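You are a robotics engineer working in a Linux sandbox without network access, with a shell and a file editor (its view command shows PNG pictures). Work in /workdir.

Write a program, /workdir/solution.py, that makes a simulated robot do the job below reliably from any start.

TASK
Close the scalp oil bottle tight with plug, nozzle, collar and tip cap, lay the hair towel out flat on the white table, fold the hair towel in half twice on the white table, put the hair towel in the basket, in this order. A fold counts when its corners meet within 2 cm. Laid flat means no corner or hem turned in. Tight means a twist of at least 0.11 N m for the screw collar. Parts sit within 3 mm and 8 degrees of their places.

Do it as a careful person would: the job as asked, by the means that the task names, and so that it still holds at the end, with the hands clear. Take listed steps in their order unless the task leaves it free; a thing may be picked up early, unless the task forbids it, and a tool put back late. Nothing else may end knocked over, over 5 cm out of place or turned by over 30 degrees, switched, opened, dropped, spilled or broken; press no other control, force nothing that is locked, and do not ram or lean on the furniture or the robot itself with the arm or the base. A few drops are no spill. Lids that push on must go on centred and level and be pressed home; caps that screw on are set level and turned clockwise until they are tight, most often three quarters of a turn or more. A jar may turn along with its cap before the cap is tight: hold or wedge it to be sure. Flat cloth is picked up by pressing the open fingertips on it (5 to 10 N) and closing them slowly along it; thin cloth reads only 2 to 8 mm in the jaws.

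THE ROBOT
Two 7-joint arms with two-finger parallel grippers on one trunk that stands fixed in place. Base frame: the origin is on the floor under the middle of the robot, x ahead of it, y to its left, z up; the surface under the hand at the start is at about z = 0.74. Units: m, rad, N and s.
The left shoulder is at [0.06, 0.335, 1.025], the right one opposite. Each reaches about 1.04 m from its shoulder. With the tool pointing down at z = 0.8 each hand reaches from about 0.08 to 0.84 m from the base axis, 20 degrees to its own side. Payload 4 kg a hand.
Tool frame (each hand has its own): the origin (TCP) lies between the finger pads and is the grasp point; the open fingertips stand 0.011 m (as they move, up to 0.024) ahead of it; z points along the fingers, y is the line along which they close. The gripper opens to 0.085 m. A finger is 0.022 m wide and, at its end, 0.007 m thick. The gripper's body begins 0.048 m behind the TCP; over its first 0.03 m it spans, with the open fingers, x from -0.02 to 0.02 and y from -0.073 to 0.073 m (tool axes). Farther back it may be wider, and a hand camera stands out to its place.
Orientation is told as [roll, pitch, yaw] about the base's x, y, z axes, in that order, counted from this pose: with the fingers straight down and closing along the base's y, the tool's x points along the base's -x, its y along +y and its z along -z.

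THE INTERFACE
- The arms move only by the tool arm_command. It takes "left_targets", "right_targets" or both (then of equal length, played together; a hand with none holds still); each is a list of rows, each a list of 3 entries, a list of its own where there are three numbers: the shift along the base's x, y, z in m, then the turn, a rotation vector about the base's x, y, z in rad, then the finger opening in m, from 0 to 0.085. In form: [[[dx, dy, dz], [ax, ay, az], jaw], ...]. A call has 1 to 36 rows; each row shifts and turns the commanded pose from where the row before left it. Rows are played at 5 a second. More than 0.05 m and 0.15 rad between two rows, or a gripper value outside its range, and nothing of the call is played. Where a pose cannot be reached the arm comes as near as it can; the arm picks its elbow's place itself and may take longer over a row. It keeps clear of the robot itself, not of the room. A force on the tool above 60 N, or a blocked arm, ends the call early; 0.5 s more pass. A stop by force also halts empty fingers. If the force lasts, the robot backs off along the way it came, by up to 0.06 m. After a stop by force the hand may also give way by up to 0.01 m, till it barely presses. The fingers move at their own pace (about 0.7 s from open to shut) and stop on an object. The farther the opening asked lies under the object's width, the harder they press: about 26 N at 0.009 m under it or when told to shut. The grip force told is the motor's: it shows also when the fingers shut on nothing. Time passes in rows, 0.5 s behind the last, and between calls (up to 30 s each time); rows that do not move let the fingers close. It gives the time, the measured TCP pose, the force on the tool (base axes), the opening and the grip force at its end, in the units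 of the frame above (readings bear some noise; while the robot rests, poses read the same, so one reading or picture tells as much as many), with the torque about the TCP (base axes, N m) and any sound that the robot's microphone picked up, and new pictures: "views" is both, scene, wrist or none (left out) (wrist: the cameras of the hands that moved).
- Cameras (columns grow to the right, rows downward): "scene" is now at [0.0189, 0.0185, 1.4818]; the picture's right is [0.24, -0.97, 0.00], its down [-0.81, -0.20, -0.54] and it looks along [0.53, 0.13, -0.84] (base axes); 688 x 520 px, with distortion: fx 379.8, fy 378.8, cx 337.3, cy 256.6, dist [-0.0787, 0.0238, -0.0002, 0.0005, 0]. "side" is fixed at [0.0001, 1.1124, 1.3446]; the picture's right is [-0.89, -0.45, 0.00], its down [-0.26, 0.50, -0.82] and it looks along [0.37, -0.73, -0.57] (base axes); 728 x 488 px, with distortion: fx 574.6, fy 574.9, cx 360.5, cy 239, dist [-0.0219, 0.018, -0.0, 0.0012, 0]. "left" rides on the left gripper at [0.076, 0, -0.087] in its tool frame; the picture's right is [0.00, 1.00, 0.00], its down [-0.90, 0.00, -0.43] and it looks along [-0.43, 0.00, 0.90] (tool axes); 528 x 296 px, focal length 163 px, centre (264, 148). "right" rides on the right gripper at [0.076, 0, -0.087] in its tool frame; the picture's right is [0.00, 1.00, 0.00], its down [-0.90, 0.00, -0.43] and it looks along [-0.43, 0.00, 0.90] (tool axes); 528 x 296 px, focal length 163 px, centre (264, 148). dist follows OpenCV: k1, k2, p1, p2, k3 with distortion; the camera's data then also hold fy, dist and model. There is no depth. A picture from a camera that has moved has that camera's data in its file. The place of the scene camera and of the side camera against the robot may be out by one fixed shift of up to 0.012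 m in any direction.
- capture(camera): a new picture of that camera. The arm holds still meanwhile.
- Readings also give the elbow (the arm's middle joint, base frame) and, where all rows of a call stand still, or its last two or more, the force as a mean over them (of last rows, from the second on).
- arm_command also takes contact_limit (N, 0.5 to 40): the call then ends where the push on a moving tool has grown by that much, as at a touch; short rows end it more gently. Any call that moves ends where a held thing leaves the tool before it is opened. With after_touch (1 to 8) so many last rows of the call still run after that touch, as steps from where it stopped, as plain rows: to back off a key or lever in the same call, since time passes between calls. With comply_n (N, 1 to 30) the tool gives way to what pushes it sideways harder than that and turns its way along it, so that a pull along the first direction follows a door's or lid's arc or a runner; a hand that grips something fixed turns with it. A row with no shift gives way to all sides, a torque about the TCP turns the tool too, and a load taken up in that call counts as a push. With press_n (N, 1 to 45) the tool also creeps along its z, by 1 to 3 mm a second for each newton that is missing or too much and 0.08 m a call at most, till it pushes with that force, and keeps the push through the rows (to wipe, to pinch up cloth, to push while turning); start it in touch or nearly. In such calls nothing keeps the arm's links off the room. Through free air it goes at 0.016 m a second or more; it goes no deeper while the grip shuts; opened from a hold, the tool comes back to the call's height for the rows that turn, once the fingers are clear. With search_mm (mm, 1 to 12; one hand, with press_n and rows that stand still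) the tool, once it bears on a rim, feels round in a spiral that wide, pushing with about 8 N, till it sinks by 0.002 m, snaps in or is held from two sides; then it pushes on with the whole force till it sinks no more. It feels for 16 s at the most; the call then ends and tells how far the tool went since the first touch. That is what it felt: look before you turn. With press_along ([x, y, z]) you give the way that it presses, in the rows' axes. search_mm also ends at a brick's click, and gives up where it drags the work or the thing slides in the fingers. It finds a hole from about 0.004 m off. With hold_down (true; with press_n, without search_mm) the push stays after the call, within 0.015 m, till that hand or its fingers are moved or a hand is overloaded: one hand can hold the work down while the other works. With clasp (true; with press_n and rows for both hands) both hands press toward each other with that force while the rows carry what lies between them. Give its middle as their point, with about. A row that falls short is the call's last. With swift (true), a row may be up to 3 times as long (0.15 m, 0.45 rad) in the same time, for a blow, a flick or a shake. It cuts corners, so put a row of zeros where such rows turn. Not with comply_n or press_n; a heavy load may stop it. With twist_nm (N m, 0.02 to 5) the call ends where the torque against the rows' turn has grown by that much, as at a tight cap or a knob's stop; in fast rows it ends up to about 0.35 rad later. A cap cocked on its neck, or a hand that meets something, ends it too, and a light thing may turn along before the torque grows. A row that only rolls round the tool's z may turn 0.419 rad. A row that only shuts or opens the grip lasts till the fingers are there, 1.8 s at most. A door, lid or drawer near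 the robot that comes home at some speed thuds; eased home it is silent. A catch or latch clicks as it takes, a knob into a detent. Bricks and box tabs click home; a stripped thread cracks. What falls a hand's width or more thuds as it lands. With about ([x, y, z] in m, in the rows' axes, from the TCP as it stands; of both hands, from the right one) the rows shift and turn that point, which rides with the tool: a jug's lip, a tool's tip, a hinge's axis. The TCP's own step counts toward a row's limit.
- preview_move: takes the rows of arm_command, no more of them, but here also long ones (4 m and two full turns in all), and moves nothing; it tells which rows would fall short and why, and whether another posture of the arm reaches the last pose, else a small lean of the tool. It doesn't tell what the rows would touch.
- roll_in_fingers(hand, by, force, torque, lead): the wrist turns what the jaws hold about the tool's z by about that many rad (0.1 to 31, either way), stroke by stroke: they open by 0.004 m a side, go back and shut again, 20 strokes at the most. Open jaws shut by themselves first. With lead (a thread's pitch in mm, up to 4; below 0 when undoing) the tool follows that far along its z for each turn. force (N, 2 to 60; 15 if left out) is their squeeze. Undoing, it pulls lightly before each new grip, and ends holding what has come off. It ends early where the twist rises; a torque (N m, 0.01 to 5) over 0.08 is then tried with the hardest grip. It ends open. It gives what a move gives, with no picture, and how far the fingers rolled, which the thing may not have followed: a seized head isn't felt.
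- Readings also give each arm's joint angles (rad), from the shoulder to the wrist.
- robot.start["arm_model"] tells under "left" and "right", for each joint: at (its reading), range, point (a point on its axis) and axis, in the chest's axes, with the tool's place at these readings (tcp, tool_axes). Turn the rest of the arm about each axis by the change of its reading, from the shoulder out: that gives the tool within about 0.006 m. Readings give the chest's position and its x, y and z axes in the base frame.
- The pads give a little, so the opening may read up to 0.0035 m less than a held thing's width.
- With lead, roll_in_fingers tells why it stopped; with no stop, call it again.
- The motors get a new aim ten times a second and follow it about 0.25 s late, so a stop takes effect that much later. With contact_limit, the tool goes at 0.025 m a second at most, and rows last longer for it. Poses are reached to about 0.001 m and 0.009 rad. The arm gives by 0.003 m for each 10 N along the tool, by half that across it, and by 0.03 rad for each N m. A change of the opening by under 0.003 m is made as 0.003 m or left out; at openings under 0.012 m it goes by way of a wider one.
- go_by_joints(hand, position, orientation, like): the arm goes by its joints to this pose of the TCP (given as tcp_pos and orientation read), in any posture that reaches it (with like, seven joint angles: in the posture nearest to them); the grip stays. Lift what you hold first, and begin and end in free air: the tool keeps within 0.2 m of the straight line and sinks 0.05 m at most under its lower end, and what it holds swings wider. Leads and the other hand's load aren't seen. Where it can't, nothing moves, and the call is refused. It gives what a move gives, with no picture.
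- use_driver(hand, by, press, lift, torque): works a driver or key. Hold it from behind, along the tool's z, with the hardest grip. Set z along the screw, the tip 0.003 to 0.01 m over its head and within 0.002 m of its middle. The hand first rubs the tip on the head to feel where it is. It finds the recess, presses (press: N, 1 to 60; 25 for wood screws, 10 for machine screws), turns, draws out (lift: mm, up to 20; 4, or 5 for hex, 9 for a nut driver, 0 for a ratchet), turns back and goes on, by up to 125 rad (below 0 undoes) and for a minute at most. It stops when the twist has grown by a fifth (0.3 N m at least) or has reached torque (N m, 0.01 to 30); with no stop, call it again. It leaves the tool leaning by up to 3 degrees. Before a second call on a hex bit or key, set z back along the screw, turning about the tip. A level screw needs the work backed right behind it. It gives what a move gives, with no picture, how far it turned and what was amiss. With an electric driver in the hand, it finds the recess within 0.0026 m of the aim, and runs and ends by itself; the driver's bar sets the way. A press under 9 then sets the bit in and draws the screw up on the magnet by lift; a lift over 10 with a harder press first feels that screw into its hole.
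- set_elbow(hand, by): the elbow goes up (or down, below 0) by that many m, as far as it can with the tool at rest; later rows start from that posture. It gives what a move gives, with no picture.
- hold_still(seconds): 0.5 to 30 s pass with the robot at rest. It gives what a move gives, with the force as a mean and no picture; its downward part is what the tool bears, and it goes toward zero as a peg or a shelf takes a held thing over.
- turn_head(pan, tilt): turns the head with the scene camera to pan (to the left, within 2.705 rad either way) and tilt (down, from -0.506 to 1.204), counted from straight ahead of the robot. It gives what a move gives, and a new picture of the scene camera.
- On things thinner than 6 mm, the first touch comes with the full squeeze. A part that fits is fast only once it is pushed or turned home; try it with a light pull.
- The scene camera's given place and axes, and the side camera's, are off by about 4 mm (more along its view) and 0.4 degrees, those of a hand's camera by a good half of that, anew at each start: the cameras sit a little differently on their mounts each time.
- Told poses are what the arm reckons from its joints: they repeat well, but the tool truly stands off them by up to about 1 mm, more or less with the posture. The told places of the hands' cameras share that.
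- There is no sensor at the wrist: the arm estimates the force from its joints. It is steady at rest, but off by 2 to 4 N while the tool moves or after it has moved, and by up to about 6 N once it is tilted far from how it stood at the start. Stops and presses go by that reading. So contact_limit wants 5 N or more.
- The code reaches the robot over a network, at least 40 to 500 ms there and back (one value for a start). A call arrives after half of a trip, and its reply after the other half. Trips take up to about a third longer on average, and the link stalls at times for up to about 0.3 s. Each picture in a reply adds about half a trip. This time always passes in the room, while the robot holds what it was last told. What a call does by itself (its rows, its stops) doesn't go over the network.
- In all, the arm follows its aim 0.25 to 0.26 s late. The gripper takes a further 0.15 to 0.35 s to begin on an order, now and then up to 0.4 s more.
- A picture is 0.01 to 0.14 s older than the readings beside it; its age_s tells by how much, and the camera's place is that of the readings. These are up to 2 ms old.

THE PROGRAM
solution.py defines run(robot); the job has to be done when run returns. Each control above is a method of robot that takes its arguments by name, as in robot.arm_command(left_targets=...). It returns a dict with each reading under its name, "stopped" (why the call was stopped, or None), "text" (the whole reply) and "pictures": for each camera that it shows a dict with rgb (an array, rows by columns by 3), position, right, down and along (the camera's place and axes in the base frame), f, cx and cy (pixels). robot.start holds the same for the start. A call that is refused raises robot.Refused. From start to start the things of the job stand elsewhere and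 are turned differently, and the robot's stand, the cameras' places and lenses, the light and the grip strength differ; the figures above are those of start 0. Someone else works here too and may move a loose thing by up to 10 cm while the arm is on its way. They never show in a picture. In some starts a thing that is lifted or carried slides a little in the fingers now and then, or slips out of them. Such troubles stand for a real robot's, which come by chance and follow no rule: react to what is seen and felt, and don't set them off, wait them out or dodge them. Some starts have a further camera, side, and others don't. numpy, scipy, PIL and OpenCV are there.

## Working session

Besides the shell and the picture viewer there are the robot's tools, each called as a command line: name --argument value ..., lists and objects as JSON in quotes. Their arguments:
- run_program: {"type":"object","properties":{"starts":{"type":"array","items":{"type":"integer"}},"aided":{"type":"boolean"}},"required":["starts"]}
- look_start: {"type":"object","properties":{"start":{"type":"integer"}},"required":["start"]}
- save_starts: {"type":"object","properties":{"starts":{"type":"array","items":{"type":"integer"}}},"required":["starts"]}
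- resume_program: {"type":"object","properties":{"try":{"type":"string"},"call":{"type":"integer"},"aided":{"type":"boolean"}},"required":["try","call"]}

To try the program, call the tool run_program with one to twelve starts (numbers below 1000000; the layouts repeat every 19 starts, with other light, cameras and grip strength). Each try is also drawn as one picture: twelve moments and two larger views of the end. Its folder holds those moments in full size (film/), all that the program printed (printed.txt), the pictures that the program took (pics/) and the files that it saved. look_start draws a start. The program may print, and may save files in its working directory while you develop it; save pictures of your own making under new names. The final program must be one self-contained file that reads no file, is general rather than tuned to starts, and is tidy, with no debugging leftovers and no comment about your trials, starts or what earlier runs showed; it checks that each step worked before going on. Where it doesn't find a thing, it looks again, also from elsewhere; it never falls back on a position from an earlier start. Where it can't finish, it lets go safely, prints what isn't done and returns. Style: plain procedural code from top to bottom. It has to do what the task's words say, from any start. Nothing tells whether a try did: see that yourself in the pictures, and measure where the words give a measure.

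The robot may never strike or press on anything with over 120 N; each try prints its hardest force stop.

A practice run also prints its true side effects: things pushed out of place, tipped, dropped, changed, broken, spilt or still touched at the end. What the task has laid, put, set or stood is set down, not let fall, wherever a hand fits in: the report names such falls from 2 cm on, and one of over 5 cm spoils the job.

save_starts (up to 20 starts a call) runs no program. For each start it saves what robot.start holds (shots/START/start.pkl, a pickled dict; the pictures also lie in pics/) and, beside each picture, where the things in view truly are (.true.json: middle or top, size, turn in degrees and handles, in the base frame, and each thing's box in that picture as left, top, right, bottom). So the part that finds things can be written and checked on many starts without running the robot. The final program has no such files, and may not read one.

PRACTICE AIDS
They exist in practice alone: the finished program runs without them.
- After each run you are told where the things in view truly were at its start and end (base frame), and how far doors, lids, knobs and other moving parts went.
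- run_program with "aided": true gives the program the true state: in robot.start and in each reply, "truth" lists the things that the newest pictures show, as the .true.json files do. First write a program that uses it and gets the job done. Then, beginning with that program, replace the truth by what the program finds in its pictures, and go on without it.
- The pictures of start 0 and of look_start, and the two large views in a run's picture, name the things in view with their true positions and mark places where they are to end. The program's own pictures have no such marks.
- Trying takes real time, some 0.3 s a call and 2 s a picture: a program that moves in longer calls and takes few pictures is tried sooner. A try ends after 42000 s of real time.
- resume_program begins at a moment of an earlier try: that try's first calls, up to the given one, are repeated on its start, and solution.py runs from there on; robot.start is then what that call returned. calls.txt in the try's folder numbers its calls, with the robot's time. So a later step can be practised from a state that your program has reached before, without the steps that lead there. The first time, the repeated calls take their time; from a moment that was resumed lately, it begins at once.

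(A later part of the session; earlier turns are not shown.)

```bash
cd /workdir; cat dev/s1.py
```

```text
"""Closes the scalp oil bottle, then lays the hair towel out flat, folds it twice and puts it in the basket.

Places are in the base frame, in m and rad. The left hand fits the bottle's parts while the right one holds the bottle.
The towel is taken up and trailed out until it lies flat; each fold is aimed at the corners that the hands' cameras see.
"""
import itertools

import cv2
import numpy as np
from scipy import ndimage, optimize
from scipy.spatial.transform import Rotation

HANDS = ("left", "right")
SHOULDER = {"left": np.array([0.06, 0.335, 1.025]), "right": np.array([0.06, -0.335, 1.025])}
DOWN = np.diag([-1.0, 1.0, -1.0])
OPEN = 0.085
LENS = np.array([0.076, 0.0, -0.087])
LENS_AXES = np.array([[0.0, 1.0, 0.0], [-0.903, 0.0, -0.43], [-0.43, 0.0, 0.903]])

TABLE, TRAY_FLOOR, CLEAR = 0.74, 0.744, 0.93
CELL = 0.002

# Tones are limits of lightness, redness and blueness. Step is how much yellower a dish is than the table.
DISHES = {
    "tray": dict(sides=(0.22, 0.13), rim=0.748, step=0.3, tones=[(4.6, 6), (-0.05, 0.22), (-1, -0.2)]),
    "basket": dict(sides=(0.31, 0.23), rim=0.785, step=0.05, tones=[(4.8, 6), (-0.05, 0.1), (-0.25, 0.03)]),
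}

# Width is what the fingers grip, tips is how high over the thing's foot they end, and seat is how high over the bottle's
# foot a part's foot sits. Disc and ring are the height and radius of its coloured face and of its sharpest round edge.
RED, GREEN = [(3, 6), (0.5, 3), (-0.6, 0.3)], [(4, 6), (-2, -0.2), (-1.2, -0.2)]
BLACK, PALE = [(2, 4.55), (-0.2, 0.4), (-0.8, 0.3)], [(4.6, 6), (-0.15, 0.2), (-0.35, 0.2)]
AMBER = [(4.3, 6), (0.19, 0.5), (-1.2, -0.3)]
ROUND = {
    "bottle": dict(width=0.042, tips=0.04, seat=0.0, height=0.1, disc=(0.072, 0.021), ring=(0.1, 0.0105), tones=AMBER),
    "plug": dict(width=0.011, tips=0.012, seat=0.091, height=0.019, disc=(0.01, 0.01), ring=(0.01, 0.01), tones=RED),
    "nozzle": dict(width=0.017, tips=0.004, seat=0.102, height=0.038, disc=(0.005, 0.01), ring=(0.002, 0.011), tones=PALE),
    "collar": dict(width=0.03, tips=0.008, seat=0.0895, height=0.019, disc=(0.015, 0.015), ring=(0.019, 0.015), tones=BLACK),
    "cap": dict(width=0.014, tips=0.0075, seat=0.131, height=0.016, disc=(0.012, 0.007), ring=(0.016, 0.007), tones=GREEN),
    "closed bottle": dict(width=0.03, tips=0.0875, seat=0.0, height=0.147, disc=(0.143, 0.007), ring=(0.1085, 0.015), tones=GREEN),
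}
PARTS = ("plug", "nozzle", "collar", "cap")

# The towel's sides, and how far from a side hem the fingers pinch and how much of the cloth stays beyond them.
LONG, SHORT = 0.454, 0.297
SLANT = np.arctan2(SHORT, LONG)
INSET, FLAP = 0.027, 0.035

# The towel after no, one and two folds: its sides along x and y, the slack on them, how far its outline may stray from
# them, where it lies from the towel's place and the height from which it is looked at.
SHAPES = (dict(sides=[LONG, SHORT], slack=0.012, gap=0.012, middle=(0, 0), height=1.12),
          dict(sides=[0.222, 0.3], slack=0.01, gap=0.016, middle=(-0.08, 0), height=1.02),
          dict(sides=[0.23, 0.155], slack=0.013, gap=0.016, middle=(-0.08, 0.07), height=0.98))

now = {}
place = {}
jaws = {"left": OPEN, "right": OPEN}
stretch = {"left": 0.722, "right": 0.722}
mounts = {}
whites = {}


# Geometry

def rot(vector):
    return Rotation.from_rotvec(vector).as_matrix()


def unit(vector):
    return np.asarray(vector, float) / (np.linalg.norm(vector) + 1e-12)


def heading(vector):
    return float(np.arctan2(vector[1], vector[0]))


def toward(angle):
    return np.array([np.cos(angle), np.sin(angle)])


def across(vector):
    return np.array([-vector[1], vector[0]])


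def spun(vector, angle):
    return rot([0, 0, angle])[:2, :2] @ vector


def nearest_turn(angle, wanted, period=2 * np.pi):
    return angle + period * np.round((wanted - angle) / period)


def least_gap(points, others):
    return np.linalg.norm(np.reshape(points, (-1, 1, 2)) - np.reshape(others, (-1, 2)), axis=2).min(initial=1.0)


def at_height(xy, z):
    return np.concatenate([xy, np.full((*xy.shape[:-1], 1), z)], -1)


def grid(middle, size, cell=CELL, turn=0.0):
    steps = np.arange(-size / 2, size / 2, cell)
    return middle + steps[:, None, None] * toward(turn) + steps[:, None] * across(toward(turn))


# Pictures

def table_colour(rgb):
    """The colour in which a camera shows the white table, the palest part of its picture, even if most of it is burnt out."""
    pale = rgb.min(2)
    usable = rgb[(pale > 0.7 * np.percentile(pale, 92)) & (rgb.max(2) < 253)]
    return np.median(usable / usable[:, 2:], axis=0) * np.percentile(rgb[..., 2], 92)


def mount_error(picture):
    """How far a hand's camera sits off its told place, in its own axes, from the edges of the open finger pads."""
    tip, root, near, far, inner, middle, outer = 0.0098, -0.0246, 0.0098, -0.0095, 0.0423, 0.0454, 0.0506
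    edges = np.array([[(near, inner, tip), (near, outer, tip)], [(near, middle, root), (near, outer, root)],
                      [(near, middle, tip), (near, middle, root)], [(near, outer, tip), (near, outer, root)],
                      [(far, inner, tip), (far, inner, root)], [(near, inner, tip), (far, inner, tip)]])
    edges = (np.concatenate([edges, edges * [1, -1, 1]]) - LENS) @ LENS_AXES.T
    points = edges[:, :1] + np.linspace(0.15, 0.85, 12)[:, None] * (edges[:, 1:] - edges[:, :1])
    light = np.sqrt(picture["rgb"].mean(2) + 4.0)
    slopes = [ndimage.gaussian_filter(light, 1.0, order=order) for order in ((0, 1), (1, 0))]

    def misfit(error):
        seen = points - error
        at = picture["f"] * seen[..., :2] / seen[..., 2:] + [picture["cx"] - 0.5, picture["cy"] - 0.5]
        slope = np.stack([ndimage.map_coordinates(part, [at[..., 1], at[..., 0]], order=1).mean(1) for part in slopes], 1)
        along = at[:, -1] - at[:, 0]
        steep = np.abs(slope[:, 0] * along[:, 1] - slope[:, 1] * along[:, 0]) / np.linalg.norm(along, axis=1)
        return -np.sum(np.log(steep + 0.15))

    steps = np.arange(-0.006, 0.0061, 0.001)
    return refined(misfit, np.array(min(itertools.product(steps, steps, 1.5 * steps), key=misfit)))


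def refined(misfit, first):
    simplex = first + 0.0006 * np.eye(len(first) + 1, len(first))
    return optimize.minimize(misfit, first, method="Nelder-Mead", options={"initial_simplex": simplex, "xatol": 2e-5}).x


def sample(picture, xy, z):
    """The colours that a hand's camera shows at places of one height; NaN where it doesn't show them."""
    seen = (at_height(xy, z) - picture["position"]) @ picture["axes"].T
    scale = picture["f"] / np.where(seen[..., 2] > 0.01, seen[..., 2], np.nan)
    at = np.nan_to_num([picture["cy"] + scale * seen[..., 1] - 0.5, picture["cx"] + scale * seen[..., 0] - 0.5], nan=-9)
    return np.stack([ndimage.map_coordinates(picture["rgb"][..., i], at, float, order=1, cval=np.nan) for i in range(3)], -1)


def tones(rgb):
    """Lightness, redness and blueness, as logarithms."""
    red, green, blue = np.moveaxis(np.log(rgb + 12.0), -1, 0)
    return np.stack([green, red - green, blue - green], -1)


def within(tone, limits):
    low, high = np.transpose(limits)
    return ((low < tone) & (tone < high)).all(-1)


def front_edge(picture, behind):
    """The x of the table's front edge: a long step from dark to white before a place. Or None."""
    xy = grid(behind - [0.15, 0], 0.5)
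    light = np.nan_to_num(sample(picture, xy, TABLE)[..., 1] / 200, nan=2)
    step = np.median((light[6:] - light[:-6]) * (np.abs(light[6:] - 1) < 0.4), axis=1)
    return xy[3:-3, 0, 0][step > 0.7 * step.max()].mean() if step.max() > 0.15 else None


def find_dish(picture, dish, middle, size):
    """The middle and heading of the tray or the basket: a rectangle that is yellower than what lies round it. Or None."""
    cell, best, found = 0.004, 0.42, None
    half = np.round(np.array(dish["sides"]) / 2 / cell).astype(int)
    for turn in np.radians(np.arange(-90, 90, 2)):
        xy = grid(middle, size, cell, turn)
        tone = tones(sample(picture, xy, dish["rim"]))
        floor = ndimage.uniform_filter(1.0 * within(tone, dish["tones"]), 2 * half - 6)
        blue, sides = ndimage.gaussian_filter(tone[..., 2], 1.2), []
        for axis, way in itertools.product((0, 1), (1, -1)):
            step = np.nan_to_num(np.roll(blue, -2 * way, axis) - np.roll(blue, 2 * way, axis))
            side = ndimage.uniform_filter1d(np.tanh(step / dish["step"]), 2 * half[1 - axis] - 10, 1 - axis)
            sides.append(np.roll(side, -way * half[axis], axis).clip(0))
        score = floor * np.sqrt(np.mean(sides, 0) * np.sort(sides, 0)[1])
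        if score.max() > best:
            best, found = score.max(), (xy[np.unravel_index(score.argmax(), score.shape)], turn)
    log("   dish", dish["sides"], found, round(best, 2))
    return found


def find_round(picture, thing, foot, middle, size):
    """The place of the bottle or a part: a disc of its size and colour, with other colours on all sides. Or None."""
    z, radius = thing["disc"]
    xy, offsets = grid(middle, size, 0.001), grid(np.zeros(2), 0.07, 0.001)
    before_fingers = dict(picture, rgb=picture["rgb"][:round(picture["cy"] + 0.08 * picture["f"])])
    tone = tones(sample(before_fingers, xy, foot + z))
    own, apart = 1.0 * within(tone, thing["tones"]), np.linalg.norm(offsets, axis=2)
    disc, ring = apart < radius, (apart > radius + 0.003) & (apart < radius + 0.012)
    sides = [ring & (offsets @ way > 0.7 * apart) for way in toward(np.arange(8) * np.pi / 4).T]
    like_it = np.max([cv2.filter2D(own + np.isnan(tone[..., 0]), -1, side / side.sum()) for side in sides], 0)
    score = cv2.filter2D(own, -1, disc / disc.sum()) - like_it
    log("   round", thing["width"], round(score.max(), 2), xy[np.unravel_index(score.argmax(), score.shape)].round(4))
    return xy[np.unravel_index(score.argmax(), score.shape)] if score.max() > 0.4 else None


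def round_middle(picture, thing, foot, near):
    """The middle of a round thing seen from straight above, and the share of its edges that run round it."""
    z, radius = thing["ring"]
    rings = np.arange(0.45 * radius, radius + 0.003, 0.0005)[:, None, None] * toward(np.arange(48) * np.pi / 24).T

    def edges(xy):
        return np.nan_to_num(np.diff(tones(sample(picture, xy + rings, foot + z)), axis=0)) * [0.5, 1, 1]

    def blur(xy):
        return -np.sum(edges(xy).mean(axis=1) ** 2)

    best = refined(blur, min(grid(near, 0.012, 0.0015).reshape(-1, 2), key=blur))
    return best, -blur(best) / (np.sum((edges(best) ** 2).mean(axis=1)) + 1e-9)
```

```bash
cd /workdir; cat dev/s2.py dev/s3.py
```

```text
# Moving the hands

def note(reply):
    """Keeps a reply's readings, takes the colour cast off its pictures and puts their cameras where they truly sit."""
    now.update(reply)
    now["pictures"] = {hand: dict(picture) for hand, picture in (reply.get("pictures") or {}).items() if hand in HANDS}
    for hand, picture in now["pictures"].items():
        picture["rgb"] = 200 * np.minimum(picture["rgb"] / whites[hand], 255 / whites[hand].max())
        picture["axes"] = np.array([picture["right"], picture["down"], picture["along"]])
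        picture["position"] = picture["position"] + mounts[hand] @ picture["axes"]
    watch(reply)
    return now


def tcp(hand):
    return np.array(now[hand + "_tcp_pos"], float)


def width(hand):
    return now[hand + "_width"]


def holds(hand):
    return not jaws[hand] and width(hand) > 0.0015


def tool_axes(pose):
    """A pose is x, y, z, the yaw of the upright tool, and its lean about the base's x and y."""
    return rot([pose[4], pose[5], 0]) @ rot([0, 0, pose[3]]) @ DOWN


def easy_yaw(hand, xy):
    """The yaw at which the last joint stands in the middle of its range."""
    return heading(np.asarray(xy[:2]) - SHOULDER[hand][:2]) - np.pi


def pose_of(hand):
    axes = Rotation.from_euler("xyz", now[hand + "_orientation"]).as_matrix() @ DOWN
    lean = np.cross([0, 0, -1], axes[:, 2])
    lean = unit(lean) * np.arctan2(np.linalg.norm(lean), -axes[2, 2])
    wound = now[hand + "_joint angles"][6] * (-1 if hand == "left" else 1)
    yaw = nearest_turn(heading(-(rot(-lean) @ axes)[:, 0]), easy_yaw(hand, tcp(hand)) + wound)
    return np.array([*tcp(hand), yaw, lean[0], lean[1]])


def reachable(hand, pose):
    upper, fore, wrist = 0.421, 0.314, 0.31
    fingers = tool_axes(pose)[:, 2]
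    line = pose[:3] - wrist * fingers - SHOULDER[hand]
    span = np.linalg.norm(line)
    if not 0.252 < span < stretch[hand]:
        return False
    line /= span
    along = (upper ** 2 - fore ** 2 + span ** 2) / (2 * span)
    elbow = along * line + np.sqrt(upper ** 2 - along ** 2) * unit(np.array([0, 0, 1]) - line[2] * line)
    return (span * line - elbow) @ fingers / fore > np.cos(1.8)


def upright(xy, z, yaw):
    return np.array([xy[0], xy[1], z, yaw, 0, 0])


def shifted(pose, dx=0.0, dy=0.0, dz=0.0):
    return pose + np.array([dx, dy, dz, 0, 0, 0])


def pose_at(hand, point, yaw=None):
    """The pose at a point, leaning from or to the shoulder no more than the reach asks for."""
    out = toward(easy_yaw(hand, point) + np.pi)
    yaw = easy_yaw(hand, point) if yaw is None else yaw
    way = 1 if np.linalg.norm(np.add(point, [0, 0, 0.31]) - SHOULDER[hand]) > 0.26 else -1
    for angle in way * np.arange(0, 1.6, 0.02):
        pose = np.array([*point, yaw, angle * out[1], -angle * out[0]])
        if reachable(hand, pose):
            break
    return pose


def level_pose(hand, point, yaw):
    """The pose at a point with both fingertips at one height: it leans only about the line along which they close."""
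    out = easy_yaw(hand, point) + np.pi
    way = nearest_turn(yaw, out, np.pi)
    for lean in sorted(np.arange(-0.3, 0.62, 0.02), key=abs):
        twist = np.sign(out - way) * np.clip(2 * lean, 0, min(abs(out - way), 0.25))
        x, y = toward(way + twist)
        pose = np.array([*point, yaw + twist, lean * y, -lean * x])
        if reachable(hand, pose):
            return pose
    return pose_at(hand, point, yaw)


def raised(hand):
    here = pose_of(hand)
    return pose_at(hand, (*here[:2], max(here[2], CLEAR)), here[3])


def aside(hand):
    return pose_at(hand, (0.46, place["towel"][1] + (0.36 if hand == "left" else -0.36), 1.02))


def row(first, second, jaw):
    turn = Rotation.from_matrix(tool_axes(second) @ tool_axes(first).T).as_rotvec()
    return [(second - first)[:3].tolist(), turn.tolist(), float(jaw)]


def still(jaw, count=1):
    return [[[0, 0, 0], [0, 0, 0], float(jaw)] for _ in range(count)]


def play(robot, rows, views="none", **options):
    count = len(next(iter(rows.values())))
    for first in range(0, count, 36):
        part = {hand + "_targets": own[first:first + 36] for hand, own in rows.items()}
        note(robot.arm_command(**part, views=views, **options))
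        jaws.update({hand: own[first:first + 36][-1][2] for hand, own in rows.items()})
        if now["stopped"]:
            break
    return now


def travel(robot, paths, step=0.045, jaw=None, **options):
    """Takes each hand through its list of poses; the hands pass their n-th poses together."""
    at = {hand: pose_of(hand) for hand in paths}
    rows = {hand: [] for hand in paths}
    for leg in zip(*paths.values()):
        goals = dict(zip(paths, leg))
        need = max(max(np.linalg.norm(goals[hand][:3] - at[hand][:3]) / step,
                       np.linalg.norm(goals[hand][3:] - at[hand][3:]) / 0.135) for hand in paths)
        for hand in paths:
            poses = np.linspace(at[hand], goals[hand], max(1, int(np.ceil(need))) + 1)
            rows[hand] += [row(a, b, jaws[hand] if jaw is None else jaw) for a, b in zip(poses, poses[1:])]
        at = goals
    play(robot, rows, **options)
    shortfall(at, options)
    return now


def move(robot, hand, *poses, **options):
    return travel(robot, {hand: poses}, **options)


def twisted(hand):
    return abs(now[hand + "_joint angles"][2]) > 1.2 or now[hand + "_joint angles"][1] < -0.2


def straighten(robot, hand, pose):
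    """Takes a free hand to a pose by the joints, with the elbow over the line from shoulder to wrist."""
    way, easy = -1 if hand == "left" else 1, easy_yaw(hand, pose)
    like = [way * (easy + np.pi), 0.4, 0.0, 1.4, 0.0, 1.35, way * (pose[3] - easy)]
    orientation = Rotation.from_matrix(tool_axes(pose) @ DOWN).as_euler("xyz")
    try:
        note(robot.go_by_joints(hand=hand, position=pose[:3].tolist(), orientation=orientation.tolist(), like=like))
        show("straightened", hand)
    except robot.Refused as refusal:
        print("The", hand, "arm keeps its posture:", refusal)


def swing_elbow(robot, hand, by):
    try:
        note(robot.set_elbow(hand=hand, by=by))
        log("elbow", now[hand + "_elbow"])
    except robot.Refused as refusal:
        print("The", hand, "elbow stays where it is:", refusal)


def look(robot, poses):
    """Lifts the free hands, takes them to poses and gives their cameras' pictures."""
    travel(robot, {hand: [raised(hand), pose] for hand, pose in poses.items()}, jaw=OPEN, views="wrist")
    astray = [hand for hand in HANDS[::-1] if hand in poses and (twisted(hand) or np.linalg.norm(tcp(hand) - poses[hand][:3]) > 0.05)]
    for hand in astray:
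        straighten(robot, hand, poses[hand])
    if astray:
        play(robot, {hand: still(OPEN) for hand in poses}, views="wrist")
    return now["pictures"]


# Finding things

def survey(robot):
    """Finds the towel, the table's edge, the tray and the basket from high above, and picks the places to work at."""
    for hand in HANDS:
        picture = robot.start["pictures"][hand]
        whites[hand], mounts[hand] = table_colour(picture["rgb"]), mount_error(picture)
    note(robot.start)
    for x, y in ((0.5, 0.28), (0.58, 0.4), (0.42, 0.18)):
        poses = {"left": pose_at("left", (x, y, 1.16), -np.pi), "right": pose_at("right", (x, y - 0.48, 1.14), -np.pi)}
        for hand in filter(twisted, HANDS):
            straighten(robot, hand, poses[hand])
        pictures = look(robot, poses)
        heap = towel_outline(pictures["left"], np.array([x, y - 0.1]), TABLE + 0.02)
        if heap is None:
            continue
        edge = front_edge(pictures["left"], heap.mean(0))
        tray = find_dish(pictures["left"], DISHES["tray"], heap.mean(0) + [0, 0.3], 0.8)
        basket = find_dish(pictures["right"], DISHES["basket"], heap.mean(0) - [0, 0.33], 0.64)
        if edge and tray and basket:
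            place.update(heap=heap, edge=edge, tray=tray, basket=basket, towel=np.array([edge + 0.25, basket[0][1] + 0.327]))
            return True
    return False


def outside(name, xy):
    """How far a place lies outside the rim of the tray or the basket; below 0 inside it."""
    middle, turn = place[name]
    return (np.abs(spun(xy - middle, -turn)) - np.array(DISHES[name]["sides"]) / 2).max()


def foot_at(xy):
    return TRAY_FLOOR if outside("tray", xy) < 0 else TABLE


def search(robot, names):
    """Looks over the tray and, where that isn't enough, round it. Notes where the things stand, or None."""
    place.update(dict.fromkeys(names))
    for offset in ((0, 0), (-0.07, -0.14), (0.08, -0.1), (-0.03, 0.12)):
        middle = place["tray"][0] + offset
        picture = look(robot, {"left": pose_at("left", (middle[0] - 0.04, middle[1], 0.96), -np.pi)})["left"]
        for name in names:
            if place[name] is None:
                place[name] = find_round(picture, ROUND[name], TRAY_FLOOR, middle, 0.3)
        if all(place[name] is not None for name in names):
            return True
    return False


def look_down(robot, xy, z, yaw):
    """The left camera's picture from 0.15 m straight above a point."""
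    here, pose = pose_of("left"), upright(xy + LENS[0] * toward(yaw), z + 0.15 + LENS[2], yaw)
    far = np.linalg.norm(here[:2] - pose[:2]) > 0.02 or abs(here[3] - yaw) > 0.1
    over = [upright(here, max(here[2], CLEAR), here[3]), upright(pose, CLEAR, yaw)] if far else []
    return move(robot, "left", *over, pose, jaw=0.05, views="wrist")["pictures"]["left"]


def clear_yaw(name):
    """The yaw at which the left hand keeps clear of the bottle and the other parts while it looks at a thing and grips it."""
    others = [place[other] for other in PARTS if other != name and place[other] is not None]

    def room(yaw):
        ahead, side = toward(yaw), across(toward(yaw))
        hand = [along * ahead + way * half * side for along, half in ((LENS[0], 0.06), (0, 0.06), (-LENS[0], 0.04)) for way in (-1, 0, 1)]
        fingers = [way * (ROUND[name]["width"] / 2 + 0.013) * side for way in (-1, 1)]
        return min(least_gap(place[name] + hand, place["bottle"]) - 0.04, least_gap(place[name] + fingers, others) - 0.025, 0.025)

    return max(place["yaw"] + np.arange(0, 4.5, 0.2), key=room) if name in PARTS else place["yaw"]


def locate(robot, name):
    """Measures an upright thing from straight above, and searches anew if it has moved. Gives the hand's yaw, or None."""
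    thing = ROUND[name]
    for _ in range(6):
        if place[name] is None and not search(robot, [name]):
            break
        guess, foot, yaw = place[name], foot_at(place[name]), clear_yaw(name)
        picture = look_down(robot, guess, foot + thing["ring"][0], yaw)
        place[name] = find_round(picture, thing, foot, guess, 0.12)
        if place[name] is not None and np.linalg.norm(place[name] - guess) < 0.007:
            place[name], share = round_middle(picture, thing, foot, place[name])
            measured(name, place[name], share)
            if share > 0.3:
                return yaw
            place[name] = None
    return None


# The bottle

def tips_ahead(opening):
    """How far the fingertips stand ahead of the TCP at an opening."""
    return float(np.interp(opening, [0, 0.015, 0.03, 0.05, 0.06, OPEN], [0.024, 0.0238, 0.023, 0.0205, 0.019, 0.011]))


def grip_height(name):
    """The height of the TCP over the foot of a held thing."""
    return ROUND[name]["tips"] + tips_ahead(ROUND[name]["width"])


def has(hand, name):
    return holds(hand) and abs(width(hand) - ROUND[name]["width"]) < 0.0045


def release(robot, name):
    play(robot, {"left": still(ROUND[name]["width"] + 0.016)})
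    move(robot, "left", raised("left"), step=0.03)


def pick(robot, name):
    """Grips a thing from above with the left hand and lifts it a little."""
    for _ in range(3):
        yaw = locate(robot, name)
        if yaw is None:
            break
        xy, z = place[name], foot_at(place[name]) + grip_height(name)
        move(robot, "left", upright(xy, tcp("left")[2], yaw), upright(xy, z + 0.008, yaw), step=0.025, jaw=ROUND[name]["width"] + 0.018)
        if not now["stopped"]:
            move(robot, "left", upright(xy, z, yaw))
            play(robot, {"left": still(0)})
            show("gripped " + name, "left")
        if has("left", name):
            move(robot, "left", upright(xy, z + 0.006, yaw), step=0.003)
            if has("left", name):
                return True
        release(robot, name)
    return False


def set_down(robot, name, xy):
    """Lowers the held thing till it stands, and lets it go."""
    z, yaw = foot_at(xy) + grip_height(name), pose_of("left")[3]
    move(robot, "left", upright(xy, z + 0.004, yaw), step=0.01)
    move(robot, "left", upright(xy, z - 0.002, yaw), step=0.003, contact_limit=6)
    release(robot, name)
    place[name] = xy


def carry_bottle(robot, name, goal):
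    """Carries the bottle to a place, round the parts and the towel, just over the table and with a step over the tray's rim."""
    others = [place[part] for part in PARTS if place[part] is not None] + list(place["heap"][::10])
    for _ in range(4):
        if not pick(robot, name):
            break
        start, yaw = place[name], pose_of("left")[3]

        def way(via):
            return np.vstack([np.linspace(a, b, 2 + int(np.linalg.norm(b - a) / 0.014))[1:] for a, b in ((start, via), (via, goal))])

        via = max(grid((start + goal) / 2, 0.2, 0.02).reshape(-1, 2), key=lambda via: min(least_gap(way(via), others), 0.055) - 0.0007 * len(way(via)))
        feet = [np.interp(abs(outside("tray", xy)), [0.033, 0.048], [TABLE + 0.018, foot_at(xy) + 0.006]) for xy in way(via)]
        move(robot, "left", *[upright(xy, foot + grip_height(name), yaw) for xy, foot in zip(way(via), feet)])
        peek(robot, "carried", name)
        if has("left", name) and not now["stopped"]:
            set_down(robot, name, goal)
            return True
        release(robot, name)
        place[name] = tcp("left")[:2]
    return False


def holding_poses():
    """The right hand's pose round the bottle, nearly level, and the pose from which it gets there."""
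    way, lean = toward(place["yaw"]), np.radians(85)
    hold = np.array([*(place["bottle"] - 0.006 * way), TABLE + 0.048, place["yaw"] + np.pi, lean * way[1], -lean * way[0]])
    return hold, shifted(hold, *(-0.09 * way))


def hold_bottle(robot):
    """Grips the bottle's body from the side with the right hand."""
    for _ in range(3):
        if locate(robot, "bottle") is None:
            break
        back = holding_poses()[1]
        move(robot, "right", shifted(back, dz=0.12), back, jaw=OPEN)
        seen = place["bottle"]
        if locate(robot, "bottle") is not None and np.linalg.norm(place["bottle"] - seen) < 0.01:
            move(robot, "right", holding_poses()[0], step=0.02)
            play(robot, {"right": still(0)})
            show("holding", "right")
            if has("right", "bottle"):
                return True
            play(robot, {"right": still(OPEN)})
        move(robot, "right", back, shifted(back, dz=0.12))
    return False


def top_is(robot, name):
    """Whether the held bottle shows this part on top; notes where its axis stands."""
    thing = ROUND[name]
    foot, (z, radius) = TABLE + thing["seat"], thing["disc"]
    picture = look_down(robot, place["bottle"], foot + thing["ring"][0], place["yaw"])
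    middle, share = round_middle(picture, thing, foot, place["bottle"])
    coloured = within(tones(sample(picture, middle + 0.8 * radius * toward(np.arange(24) * np.pi / 12).T, foot + z)), thing["tones"]).mean()
    measured("top " + name, middle, share, coloured)
    if share > 0.3:
        place["bottle"] = middle
    return share > 0.3 and coloured > 0.4


def set_on_bottle(robot, name):
    """Lowers the held part onto the bottle, and feels for its seat where it doesn't sink in by itself."""
    lead_in = {"plug": 0.0075, "nozzle": 0.003, "collar": 0.0095, "cap": 0.0075}[name]
    home, neck, yaw = TABLE + ROUND[name]["seat"] + grip_height(name), place["bottle"] + V["miss"].get(name, 0), place["yaw"]
    over = home + (0.06 if name == "collar" else 0.018)
    move(robot, "left", raised("left"), upright(neck, max(CLEAR, over), yaw), upright(neck, over + 0.005, yaw), step=0.035)
    peek(robot, "brought", name)
    if not has("left", name):
        return False
    move(robot, "left", upright(neck, over, yaw))
    move(robot, "left", upright(neck, home - 0.002, yaw), step=0.004, contact_limit=6)
    show("touch %.1f" % (1000 * (tcp("left")[2] - home)), "left")
    play(robot, {"left": still(0, 3)}, press_n=9)
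    show("light %.1f" % (1000 * (tcp("left")[2] - home)), "left")
    if tcp("left")[2] > home + lead_in:
        play(robot, {"left": still(0, 4)}, press_n=12, search_mm=4)
        show("search %.1f" % (1000 * (tcp("left")[2] - home)), "left")
    return has("left", name) and tcp("left")[2] < home + lead_in


def press_home(robot, name):
    """Presses the held plug or cap till it snaps, if need be with the shut fingertips on its top."""
    snapped = "snap" in play(robot, {"left": still(0, 8)}, press_n=26)["text"]
    show("pressed %.1f" % (1000 * (tcp("left")[2] - TABLE - ROUND[name]["seat"] - grip_height(name))), "left")
    release(robot, name)
    if snapped and not V["thumb"]:
        return True
    top = upright(place["bottle"], TABLE + ROUND[name]["seat"] + ROUND[name]["height"] + tips_ahead(0), place["yaw"])
    play(robot, {"left": still(0)})
    move(robot, "left", shifted(top, dz=0.012), step=0.02)
    move(robot, "left", top, step=0.004, contact_limit=6)
    snapped = "snap" in play(robot, {"left": still(0, 10)}, press_n=45)["text"]
    gap = tcp("left")[2] - top[2]
    show("thumb %.1f" % (1000 * gap), "left")
    move(robot, "left", raised("left"), step=0.02)
    return snapped or gap < 0.0015


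def screw_tight(robot, name):
    """Turns the collar clockwise till it stands the twist asked for."""
    for _ in range(4):
        tight = "rose to the torque" in note(robot.roll_in_fingers(hand="left", by=14.0, force=15, torque=0.2, lead=3))["text"]
        show("rolled %.1f" % (1000 * (tcp("left")[2] - TABLE - ROUND[name]["seat"] - grip_height(name))), "left")
        if tight:
            break
    release(robot, name)
    return tight


def fit(robot, name):
    """Takes a part from where it stands, puts it on the held bottle and makes it fast."""
    for _ in range(3):
        if not pick(robot, name):
            break
        if set_on_bottle(robot, name):
            fast = {"plug": press_home, "collar": screw_tight, "cap": press_home}.get(name)
            if fast is None:
                release(robot, name)
            if (fast is None or fast(robot, name)) and top_is(robot, name):
                place[name] = None
                return True
            break
        if holds("left"):
            move(robot, "left", raised("left"), upright(place[name], CLEAR, clear_yaw(name)), step=0.035)
            set_down(robot, name, place[name])
        else:
            place[name] = None
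        top_is(robot, ("bottle", *PARTS)[PARTS.index(name)])
    return False


def close_bottle(robot):
    """Closes the bottle where both hands reach it, between the towel and the tray, and stands it back in its place."""
    if not search(robot, ("bottle", *PARTS)):
        print("The bottle or one of its parts is not to be seen.")
        return False
    home = place["bottle"]
    spot = np.array([place["edge"] + 0.07, place["towel"][1] + 0.203])
    place["yaw"] = heading(spot - SHOULDER["right"][:2]) - 2 * np.pi
    if not (carry_bottle(robot, "bottle", spot) and hold_bottle(robot)):
        return False
    top_is(robot, "bottle")
    closed = all(fit(robot, name) for name in PARTS)
    back = holding_poses()[1]
    play(robot, {"right": still(OPEN)})
    move(robot, "right", back, shifted(back, dz=0.12), aside("right"))
    place["closed bottle"] = place["bottle"]
    return closed and carry_bottle(robot, "closed bottle", home)
```

```bash
cd /workdir; cat dev/s4.py
```

```text
# The towel's shape

def towel_outline(picture, middle, z):
    """The towel's outline, anticlockwise with a point every 2 mm, or None."""
    xy = grid(middle, 0.8)
    rgb = sample(picture, xy, z)
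    _, red, blue = np.moveaxis(tones(rgb), -1, 0)
    mask = ndimage.binary_opening((red < -0.2) & (blue - red > 0.2), np.ones((3, 3)))
    if mask.sum() * CELL ** 2 < 0.008:
        return None
    green = rgb[..., 1] - rgb[..., 0]
    mask |= ndimage.binary_dilation(mask, iterations=3) & (green > 0.4 * np.median(green[mask]))
    mask = cv2.morphologyEx(mask.astype(np.uint8), cv2.MORPH_CLOSE, cv2.getStructuringElement(cv2.MORPH_ELLIPSE, (9, 9)))
    best = max(cv2.findContours(mask, cv2.RETR_EXTERNAL, cv2.CHAIN_APPROX_NONE)[0], key=cv2.contourArea)
    line = ndimage.gaussian_filter1d(xy[best[:, 0, 1], best[:, 0, 0]], 1.5, axis=0, mode="wrap")
    if cv2.contourArea(line.astype(np.float32), True) < 0:
        line = line[::-1]
    along = np.r_[0, np.cumsum(np.linalg.norm(np.diff(line, axis=0), axis=1))]
    return np.stack([np.interp(np.arange(0, along[-1], CELL), along, line[:, i]) for i in range(2)], 1)


def edge_gap(picture, point, outward, z, reach):
    """How far outward of a point the towel's edge runs; NaN if none is seen within reach."""
    steps = np.arange(-reach - 0.008, reach + 0.008, 0.0005)
    rgb = sample(picture, point + steps[:, None, None] * outward + np.linspace(-0.008, 0.008, 5)[:, None] * across(outward), z).mean(1)
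    last = max(np.flatnonzero(tones(rgb)[:, 1] < -0.18), default=0)
    if not 16 <= last < len(steps) - 16:
        return np.nan
    green = (rgb[:, 1] - rgb[:, 0])[last - 16:last + 16]
    return steps[last - 16] + 0.0005 * np.sum(green > (green[:6].mean() + green[-6:].mean()) / 2)


def corner_seen(picture, guess, outwards, z, reach):
    """The corner of the towel near a guess, from the two edges that face outwards, or None."""
    gaps = []
    for inside in (reach + 0.012, INSET):
        for out, other in (outwards, outwards[::-1]):
            gaps.append(edge_gap(picture, guess - inside * other, out, z, reach))
            guess = guess + out * np.nan_to_num(gaps[-1])
    log("   gaps", (np.array(gaps) * 1000).round(1), (guess * 1000).round(1))
    return None if np.isnan(gaps).reshape(2, 2).all(0).any() else guess


def tips_of(outline):
    """The outline's tips: index, place, inner angle and the heading into the cloth."""
    count = int(0.045 / CELL)
    onward, back = np.roll(outline, -count, 0) - outline, np.roll(outline, count, 0) - outline
    start = np.arctan2(onward[:, 1], onward[:, 0])
    angle = (np.arctan2(back[:, 1], back[:, 0]) - start) % (2 * np.pi)
    sharpest = (angle == ndimage.minimum_filter1d(angle, 2 * count, mode="wrap")) & (angle < max(2.3, angle.min() + 0.01))
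    return [{"at": i, "xy": outline[i], "angle": angle[i], "into": start[i] + angle[i] / 2} for i in np.flatnonzero(sharpest)]


def straight_hems(outline):
    """The hems that run straight from tip to tip, with the heading and length of the cloth behind them."""
    hems = []
    for first, second in itertools.permutations(tips_of(outline), 2):
        chord = second["xy"] - first["xy"]
        inward, span = across(unit(chord)), np.linalg.norm(chord)
        between = np.roll(outline, -first["at"], 0)[:(second["at"] - first["at"]) % len(outline) + 1]
        bulge = np.abs((between - first["xy"]) @ inward).max()
        blunt = [abs(tip["angle"] - 1.62) for tip in (first, second)]
        length, leg, trail = (SHORT, LONG, 0.0) if span < 0.34 else (LONG, SHORT, -np.pi / 2)
        lack = length - 0.006 - span
        flaw = abs(lack) + bulge + 0.03 * sum(blunt)
        if bulge < 0.04 and min(blunt) < 0.45 and ((outline - first["xy"]) @ inward).max() > 0.72 * leg:
            hems.append({"tips": (first, second), "body": heading(inward), "leg": leg, "trail": trail, "lack": lack,
                         "flaw": flaw, "clean": flaw < 0.05 and max(blunt) < 0.45})
    return hems


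def four_corners(outline):
    """The corners of the four straight sides that fit an outline: near right, far right, far left and near left."""
    box = cv2.boxPoints(cv2.minAreaRect(outline.astype(np.float32))).astype(float)
    along = unit(max(np.roll(box, -1, 0) - box, key=lambda side: unit(side)[0]))
    axes = np.array([along, across(along)])
    local = outline @ axes.T
    low, high = local.min(0), local.max(0)
    side = np.argmin(np.hstack([local - low, high - local]), 1)
    inner = np.abs(local - (low + high) / 2) < (high - low) / 2 - 0.02
    lines = np.ones((4, 3))
    for k in range(4):
        own = local[(side == k) & inner[:, 1 - k % 2]]
        slope, offset = np.polyfit(own[:, 1 - k % 2], own[:, k % 2], 1) if len(own) > 9 else (0, np.r_[low, high][k])
        lines[k, 1 - k % 2], lines[k, 2] = -slope, offset
    return np.array([np.linalg.solve(lines[[k, k - 3], :2], lines[[k, k - 3], 2]) for k in range(4)]) @ axes


def has_shape(outline, folds):
    """Whether the towel has the straight sides, the full corners and the size that it has after so many folds."""
    if outline is None:
        return False
    shape, corners = SHAPES[folds], four_corners(outline)
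    sides = np.linalg.norm(np.roll(corners, -1, 0) - corners, axis=1)
    bulge = max(abs(cv2.pointPolygonTest(corners.astype(np.float32), point.tolist(), True)) for point in outline)
    gap = max(bulge, *[least_gap(outline, corner) for corner in corners])
    log("shape?", folds, sides.round(3), round(gap, 4))
    return gap < shape["gap"] and np.abs(sides - 2 * shape["sides"]).max() < shape["slack"]


def look_at_towel(robot, folds):
    """The outline of the towel as the left camera sees it from above, or None."""
    shape = SHAPES[folds]
    for offset in ((0, 0), (-0.05, -0.15), (-0.05, 0.15)):
        middle, z = place["towel"] + shape["middle"] + offset, TABLE + 0.004 * (folds + 1)
        above = pose_at("left", (middle[0], middle[1] + 0.02, shape["height"]), -np.pi / 2)
        outline = towel_outline(look(robot, {"left": above, "right": aside("right")})["left"], middle, z)
        seen(outline, now["pictures"]["left"], middle, z)
        if outline is not None:
            break
    return outline


# Holding the towel

def at_tip(tip):
    """A grip is a place and the heading along which the fingers close."""
    return {"xy": tip["xy"] + 0.042 * toward(tip["into"]), "closing": tip["into"] + np.pi / 2}


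def on_hem(corner, other, body, depth, inset=INSET):
    """The grip on a hem next to a corner, with what a closer look at that corner needs."""
    outwards = (-toward(body), across(toward(body)) * np.sign((corner - other) @ across(toward(body))))
    return {"xy": corner - depth * outwards[0] - inset * outwards[1], "closing": body, "corner": corner, "outwards": outwards}


def middle_of(grips):
    return np.mean([grip["xy"] for grip in grips.values()], 0)


def grip_yaws(grips, end, turn):
    """For each hand the yaw that closes the fingers as wanted, suits its wrist and keeps its camera off the other hand."""
    def cost(yaws):
        strain, spots = 0, []
        for (hand, grip), yaw in zip(grips.items(), yaws):
            last = end + spun(grip["xy"] - middle_of(grips), turn)
            strain += max(abs(yaw - easy_yaw(hand, grip["xy"])), abs(yaw + turn - easy_yaw(hand, last))) ** 3
            spots.append([grip["xy"], grip["xy"] - LENS[0] * toward(yaw)])
        return strain + 1000 * max(0, 0.13 - least_gap(spots[0], spots[1:]))

    choices = [nearest_turn(grip["closing"] - np.pi / 2, -np.pi, np.pi) + np.array([-np.pi, 0, np.pi]) for grip in grips.values()]
    return dict(zip(grips, min(itertools.product(*choices), key=cost)))


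def pinch(robot, grips, yaws, layers):
    """Looks again at the grips from close by, presses the open fingertips on the cloth and closes them along it.

    On several layers the hand follows the closing, so that the finger on the cloth stays put and the layers don't slide."""
    jaw, press, height, tilt = {1: (0.058, 8, 0.031, 0), 2: (0.07, 11, 0.037, 0.05), 4: (0.075, 15, 0.047, 0.15)}[layers]

    def over(hand, z):
        lean = -tilt * across(toward(grips[hand]["closing"]))
        return level_pose(hand, (*grips[hand]["xy"], TABLE + z), yaws[hand]) + [0, 0, 0, 0, *lean]

    travel(robot, {hand: [over(hand, 0.19), over(hand, 0.11)] for hand in grips}, jaw=jaw, views="wrist")
    for hand, grip in grips.items():
        if now["stopped"] or np.linalg.norm(tcp(hand) - over(hand, 0.11)[:3]) > 0.03:
            return False
        if "corner" in grip:
            corner = corner_seen(now["pictures"][hand], grip["corner"], grip["outwards"], TABLE + 0.003 * layers, 0.02)
            if corner is not None:
                grip["xy"] = grip["xy"] + corner - grip["corner"]
            elif layers > 1:
                return False
    travel(robot, {hand: [over(hand, height + 0.03), over(hand, height)] for hand in grips}, step=0.02)
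    if layers == 1:
        steps = [(jaw, 0)] * 6 + [(gap, 0) for gap in np.linspace(jaw, 0.028, 5)[1:]] + [(0, 0)]
    else:
        gaps = np.arange(jaw - 0.004, 0.006 * layers, -0.004)
        steps = [(jaw, 0)] * 6 + [(gaps[0], 0.0003)] + [(gap, 0.002) for gap in gaps[1:]] + [(0, 0.002)] * 2 + [(0, 0)] * 2
    for grip in grips.values():
        grip["xy"] = grip["xy"] + sum(shift for _, shift in steps) * toward(grip["closing"])
    for _ in range(4):
        rows = {hand: [[[*(shift * toward(grip["closing"])).tolist(), 0], [0, 0, 0], float(gap)] for gap, shift in steps]
                for hand, grip in grips.items()}
        if not play(robot, rows, press_n=press)["stopped"]:
            break
        steps = [step for step in steps[:-1] if step[0] < max(map(width, grips))] + [(0, 0)]
    show("pinched", *grips)
    return all(map(holds, grips)) and min(map(width, grips)) > 0.0015 * layers


def let_go(robot, hands, sweep=None):
    """Opens the fingers and lifts them; a sweep on the way brushes the pinched hem over."""
    play(robot, {hand: still(0.058 if sweep is None else 0.03) for hand in hands})
    if sweep is not None:
        travel(robot, {hand: [shifted(pose_of(hand), *sweep)] for hand in hands}, step=0.01, jaw=0.058)
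    travel(robot, {hand: [shifted(pose_of(hand), dz=0.1)] for hand in hands}, step=0.03)


def carry(robot, hold, stations, **options):
    """Takes the hands that hold the towel through stations of their middle: place, height over the table and turn."""
    paths = {hand: [pose_at(hand, (*(xy + spun(arm, turn)), TABLE + z), yaw + turn) for xy, z, turn in stations]
             for hand, (arm, yaw) in hold.items()}
    travel(robot, paths, **options)
    carried(hold, options)
    return not now["stopped"] and all(map(holds, hold))


def put_back(robot):
    """Lays the towel back on the table with a hand that still has it."""
    log("RECOVER")
    hand = next(filter(holds, HANDS), None)
    free = [other for other in HANDS if other != hand]
    play(robot, {other: still(OPEN) for other in free})
    travel(robot, {other: [raised(other), aside(other)] for other in free})
    if hand:
        way, hold = toward(SLANT if hand == "left" else -SLANT), {hand: (np.zeros(2), pose_of(hand)[3])}
        carry(robot, hold, [(tcp(hand)[:2], 0.4, 0), (place["towel"] - 0.2 * way, 0.54, 0)], step=0.03)
        carry(robot, hold, [(place["towel"] + 0.225 * way, 0.035, 0)], step=0.02)
        let_go(robot, [hand])


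def bring(robot, hold, stations, step=0.015, **options):
    """Carries the towel, and puts it back if that fails."""
    brought = carry(robot, hold, stations, step=step, **options)
    if not brought:
        put_back(robot)
    return brought


def take_hold(robot, grips, end, turn=0.0, layers=1, wider=0.0):
    """Pinches the towel and lifts it a little, to carry it to end and turn it on the way.

    Gives each hand's offset from the middle of the grips and its yaw, as they are to be there, or None."""
    if pinch(robot, grips, grip_yaws(grips, end, turn), layers):
        arms = {hand: grip["xy"] - middle_of(grips) for hand, grip in grips.items()}
        hold = {hand: (spun(arm + wider / 2 * unit(arm), turn), pose_of(hand)[3] + turn) for hand, arm in arms.items()}
        if carry(robot, hold, [(middle_of(grips), 0.055, -turn)], step=0.02):
            return hold
    log("MISSED")
    let_go(robot, grips)
    return None


def take_up(robot, grips, body, trail, start, top, rise, wider=0.0, layers=1):
    """Lifts the towel by rise toward its body and lets it hang from top over start. The heading body is turned to trail."""
    turn = nearest_turn(trail - body, 0)
    over = middle_of(grips) + rise * toward(body)
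    hold = take_hold(robot, grips, start, turn, layers, wider)
    if hold is None or not bring(robot, hold, [(over, top, -turn), ((over + start) / 2, top, -turn / 2), (start, top, 0)], 0.03):
        return None
    play(robot, {hand: still(0, 6) for hand in grips})
    return hold


# Laying the towel out

def trail_out(robot, grips, body, tail, trail, reach, drag, rise, wider=0.0):
    """Takes the towel up and trails it out: its tail ends at tail, toward the heading trail, and the hands reach before it."""
    way = [(-drag - 0.02, reach + 0.037), (0.015 - drag, reach + 0.003), (0.045, reach - 0.02),
           (reach - 0.075, 0.09), (reach - 0.025, 0.045), (reach, 0.035)]
    stations = [(tail - gone * toward(trail), z, 0) for gone, z in way]
    hold = take_up(robot, grips, body, trail, stations[0][0], reach + 0.05, rise, wider)
    if hold is None or not bring(robot, hold, stations):
        return False
    let_go(robot, grips)
    return True


def lay_by_tip(robot, tip):
    return trail_out(robot, {"left": at_tip(tip)}, tip["into"], place["towel"] - 0.235 * toward(SLANT), SLANT + np.pi, 0.46, 0.055, 0.09)


def lay_by_diagonal(robot, ends):
    left, right = sorted(ends, key=lambda tip: -tip["xy"] @ toward(1.0))
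    line, trail = left["xy"] - right["xy"], SLANT + np.pi / 2
    grips, wider = {"left": at_tip(left), "right": at_tip(right)}, np.clip(0.55 - np.linalg.norm(line), 0, 0.04)
    return trail_out(robot, grips, heading(across(line)), place["towel"] + 0.24 * toward(trail), trail, 0.24, 0, 0, wider)


def lay_by_hem(robot, hem, depth):
    """Lays the towel out by its near hem, toward the robot, or by its left one, toward the left."""
    lack, leg, trail = hem["lack"], hem["leg"], hem["trail"]
    turned_in = hem["clean"] and lack > 0.014
    inset = min(lack + 0.015, 0.05) if turned_in else INSET
    grips = {hand: at_tip(tip) if tip["angle"] < 1.2 else on_hem(tip["xy"], other["xy"], hem["body"], depth, inset)
             for hand, (tip, other) in zip(HANDS, (hem["tips"], hem["tips"][::-1]))}
    tail = place["towel"] + leg / 2 * toward(trail) - [0, 0 if leg == SHORT else 0.02 if hem["clean"] else 0.035]
    reach = leg - FLAP - (0 if hem["clean"] else 0.01)
    wider = 0.006 if turned_in else np.clip(lack + 0.002, 0, 0.012)
    if leg == LONG:
        return trail_out(robot, grips, hem["body"], tail, trail, reach, 0.01, leg / 2, wider)
    # The right wrist works next to the left upper arm here, so the left arm stays bent with its elbow swung out.
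    stretch["left"] = 0.65
    move(robot, "left", level_pose("left", (*grips["left"]["xy"], CLEAR), -np.pi))
    swing_elbow(robot, "left", -0.13)
    laid = trail_out(robot, grips, hem["body"], tail, trail, reach, 0.01, leg / 2, wider)
    move(robot, "right", shifted(pose_of("right"), dy=-0.15), aside("right"))
    swing_elbow(robot, "left", 0.2)
    stretch["left"] = stretch["right"]
    return laid


def flatten(robot):
    """Lays the towel out by a tip, then by its diagonal, then by its hems until it lies flat. Gives its outline or None."""
    last, misses = None, 0
    for _ in range(14):
        outline = look_at_towel(robot, 0)
        if outline is None or has_shape(outline, 0):
            return outline
        tips = sorted(tips_of(outline), key=lambda tip: -np.linalg.norm(tip["xy"] - outline.mean(0)))
        ends = max(itertools.product(tips, tips), key=lambda pair: np.linalg.norm(pair[0]["xy"] - pair[1]["xy"]))
        hems = straight_hems(outline) if cv2.contourArea(outline.astype(np.float32)) > 0.27 * LONG * SHORT else []
        hems = [hem for hem in hems if np.cos(hem["body"] - hem["trail"]) > 0.5 and hem["trail"] != last
                and (hem["clean"] or (hem["leg"] == LONG and hem["flaw"] < 0.14))]
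        if hems and last != "tip" and misses < 3:
            hem = min(hems, key=lambda hem: hem["flaw"] + 0.05 * (not hem["clean"]))
            log("ACTION hem", round(hem["trail"], 1), hem["clean"], round(hem["flaw"], 3), round(hem["lack"], 3))
            step, laid = hem["trail"], lay_by_hem(robot, hem, 0.01 + 0.005 * misses)
        elif last != "diagonal" and misses < 2 and np.linalg.norm(ends[0]["xy"] - ends[1]["xy"]) > 0.485:
            log("ACTION diagonal")
            step, laid = "diagonal", lay_by_diagonal(robot, ends)
        else:
            tip = min(tips, key=lambda tip: tip["xy"] @ toward(SLANT)) if last == "tip" and not misses else tips[misses % len(tips)]
            log("ACTION tip")
            step, laid = "tip", lay_by_tip(robot, tip)
        last, misses = (step, 0) if laid else (last, misses + 1)
    return None


# Folding the towel and putting it away

def lower_onto(robot, hold, guesses, outwards, z, offsets, way, lead, sweep=None):
    """Looks at the corners that the held ones are to meet, and brings these down on them along a way."""
    targets = {hand: corner_seen(now["pictures"][hand], guesses[hand], outwards[hand], z, 0.06) for hand in HANDS}
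    if any(target is None for target in targets.values()):
        put_back(robot)
        return
    targets = {hand: targets[hand] - INSET * outwards[hand][1] + offsets[hand] for hand in HANDS}
    turn = nearest_turn(heading(targets["left"] - targets["right"]) - heading(hold["left"][0]), 0)
    end = np.mean([targets[hand] - spun(hold[hand][0], turn) for hand in lead], 0)
    log("AIM", end.round(4), round(turn, 3))
    if bring(robot, hold, [(end - back * spun(outwards["left"][0], turn), height, turn) for back, height in way], 0.012):
        let_go(robot, HANDS, sweep)


def fold_once(robot, outline):
    """Takes the towel up by its near hem, combs its tail over the table's edge, lays half of it down and brings the hem back.

    The upper layer is set a little to the left, for the second fold takes that much of the outer layer."""
    right, _, _, left = four_corners(outline)
    body = heading(across(right - left))
    grips = {"left": on_hem(left, right, body, 0.01), "right": on_hem(right, left, body, 0.01)}
    tail, ahead = np.array([place["edge"] + 0.06, place["towel"][1] - 0.007]), toward(0)
    stations = [(tail + gone * ahead, z, 0) for gone, z in ((-0.085, 0.41), (0.06, 0.41), (0.269, 0.2), (0.184, 0.175))]
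    hold = take_up(robot, grips, body, 0, stations[0][0], LONG + 0.01, 0.1, 0.002)
    if hold and bring(robot, hold, stations, views="wrist"):
        outwards = {"left": (-ahead, across(ahead)), "right": (-ahead, -across(ahead))}
        guesses = {hand: tail + SHORT / 2 * outwards[hand][1] for hand in HANDS}
        offsets = {hand: np.array([beyond, 0.012]) for hand, beyond in zip(HANDS, V["beyond1"])}
        lower_onto(robot, hold, guesses, outwards, TABLE + 0.003, offsets, V["land1"], HANDS, V["sweep1"])


def fold_twice(robot, outline):
    """Pinches both layers at the right side and carries them over to the left side."""
    near, far, far_left, near_left = four_corners(outline)
    ahead = across(unit(far - near))
    grips = {"left": on_hem(far, near, heading(ahead), 0.021), "right": on_hem(near, far, heading(ahead), 0.021)}
    hold = take_hold(robot, grips, (near_left + far_left) / 2, layers=2)
    stations = [(middle_of(grips) + gone * ahead, z, 0) for gone, z in ((0.025, 0.075), (0.1, 0.125))]
    if hold and bring(robot, hold, stations, views="wrist"):
        outwards = {hand: (ahead, grips[hand]["outwards"][1]) for hand in HANDS}
        guesses = {"left": far_left - 0.01 * ahead, "right": near_left - 0.01 * ahead}
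        offsets = {"left": -0.056 * ahead, "right": -0.06 * ahead}
        way = ((0.042, 0.105), (0.012, 0.072), (0, 0.06))
        lower_onto(robot, hold, guesses, outwards, TABLE + 0.009, offsets, way, ["right"], 0.06 * ahead)


def fold(robot, outline, folds):
    """Makes the next fold, trying again while the towel lies as before. Gives its new outline or None."""
    for _ in range(3):
        (fold_once, fold_twice)[folds](robot, outline)
        outline = look_at_towel(robot, folds + 1)
        log("FOLD%d" % (folds + 1), now["clock"])
        if has_shape(outline, folds + 1):
            return outline
        outline = look_at_towel(robot, folds)
        if not has_shape(outline, folds):
            break
    return None


def lay_in_basket(robot, outline):
    """Pinches all layers at the near side, next to the corners, and lays the towel into the basket, far side first."""
    right, _, _, left = four_corners(outline)
    body, (middle, turn), inset = heading(across(right - left)), place["basket"], 0.075
    grips = {"right": on_hem(left, right, body, 0.02, inset)}
    way = ((-0.012, 0.275), (-0.008, 0.215), (0.03, 0.175), (0.11, 0.1), (0.155, 0.06), (0.172, 0.05))
    stations = [(middle + spun([LONG / 4 - gone, SHORT / 4 - inset], turn), z, 0) for gone, z in way]
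    hold = take_up(robot, grips, body, turn, stations[0][0], stations[0][1], 0.1, layers=4)
    if hold:
        carry(robot, hold, stations[1:], step=0.015)
        let_go(robot, grips)
    return hold is not None


def look_at_basket(robot):
    """Notes where the basket stands, and tells whether the towel lies in it, still folded."""
    for shift in (0.04, -0.04):
        middle = place["basket"][0]
        picture = look(robot, {"left": aside("left"), "right": pose_at("right", (middle[0] + shift, middle[1], 1.08), -np.pi)})["right"]
        outline = towel_outline(picture, middle, TABLE + 0.02)
        seen(outline, picture, middle, TABLE + 0.02)
        log("   in basket?", outline is not None and (max(outside("basket", xy) for xy in outline), has_shape(outline, 2)))
        if outline is not None and max(outside("basket", xy) for xy in outline) < 0.01:
            return True
        basket = find_dish(picture, DISHES["basket"], middle, 0.6)
        if basket:
            place["basket"] = basket
            break
    return False


def stow(robot, outline):
    """Puts the folded towel in the basket, trying again while it lies folded on the table."""
    for _ in range(3):
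        look_at_basket(robot)
        if lay_in_basket(robot, outline) and look_at_basket(robot):
            return True
        outline = look_at_towel(robot, 2)
        if not has_shape(outline, 2):
            break
    return False
```

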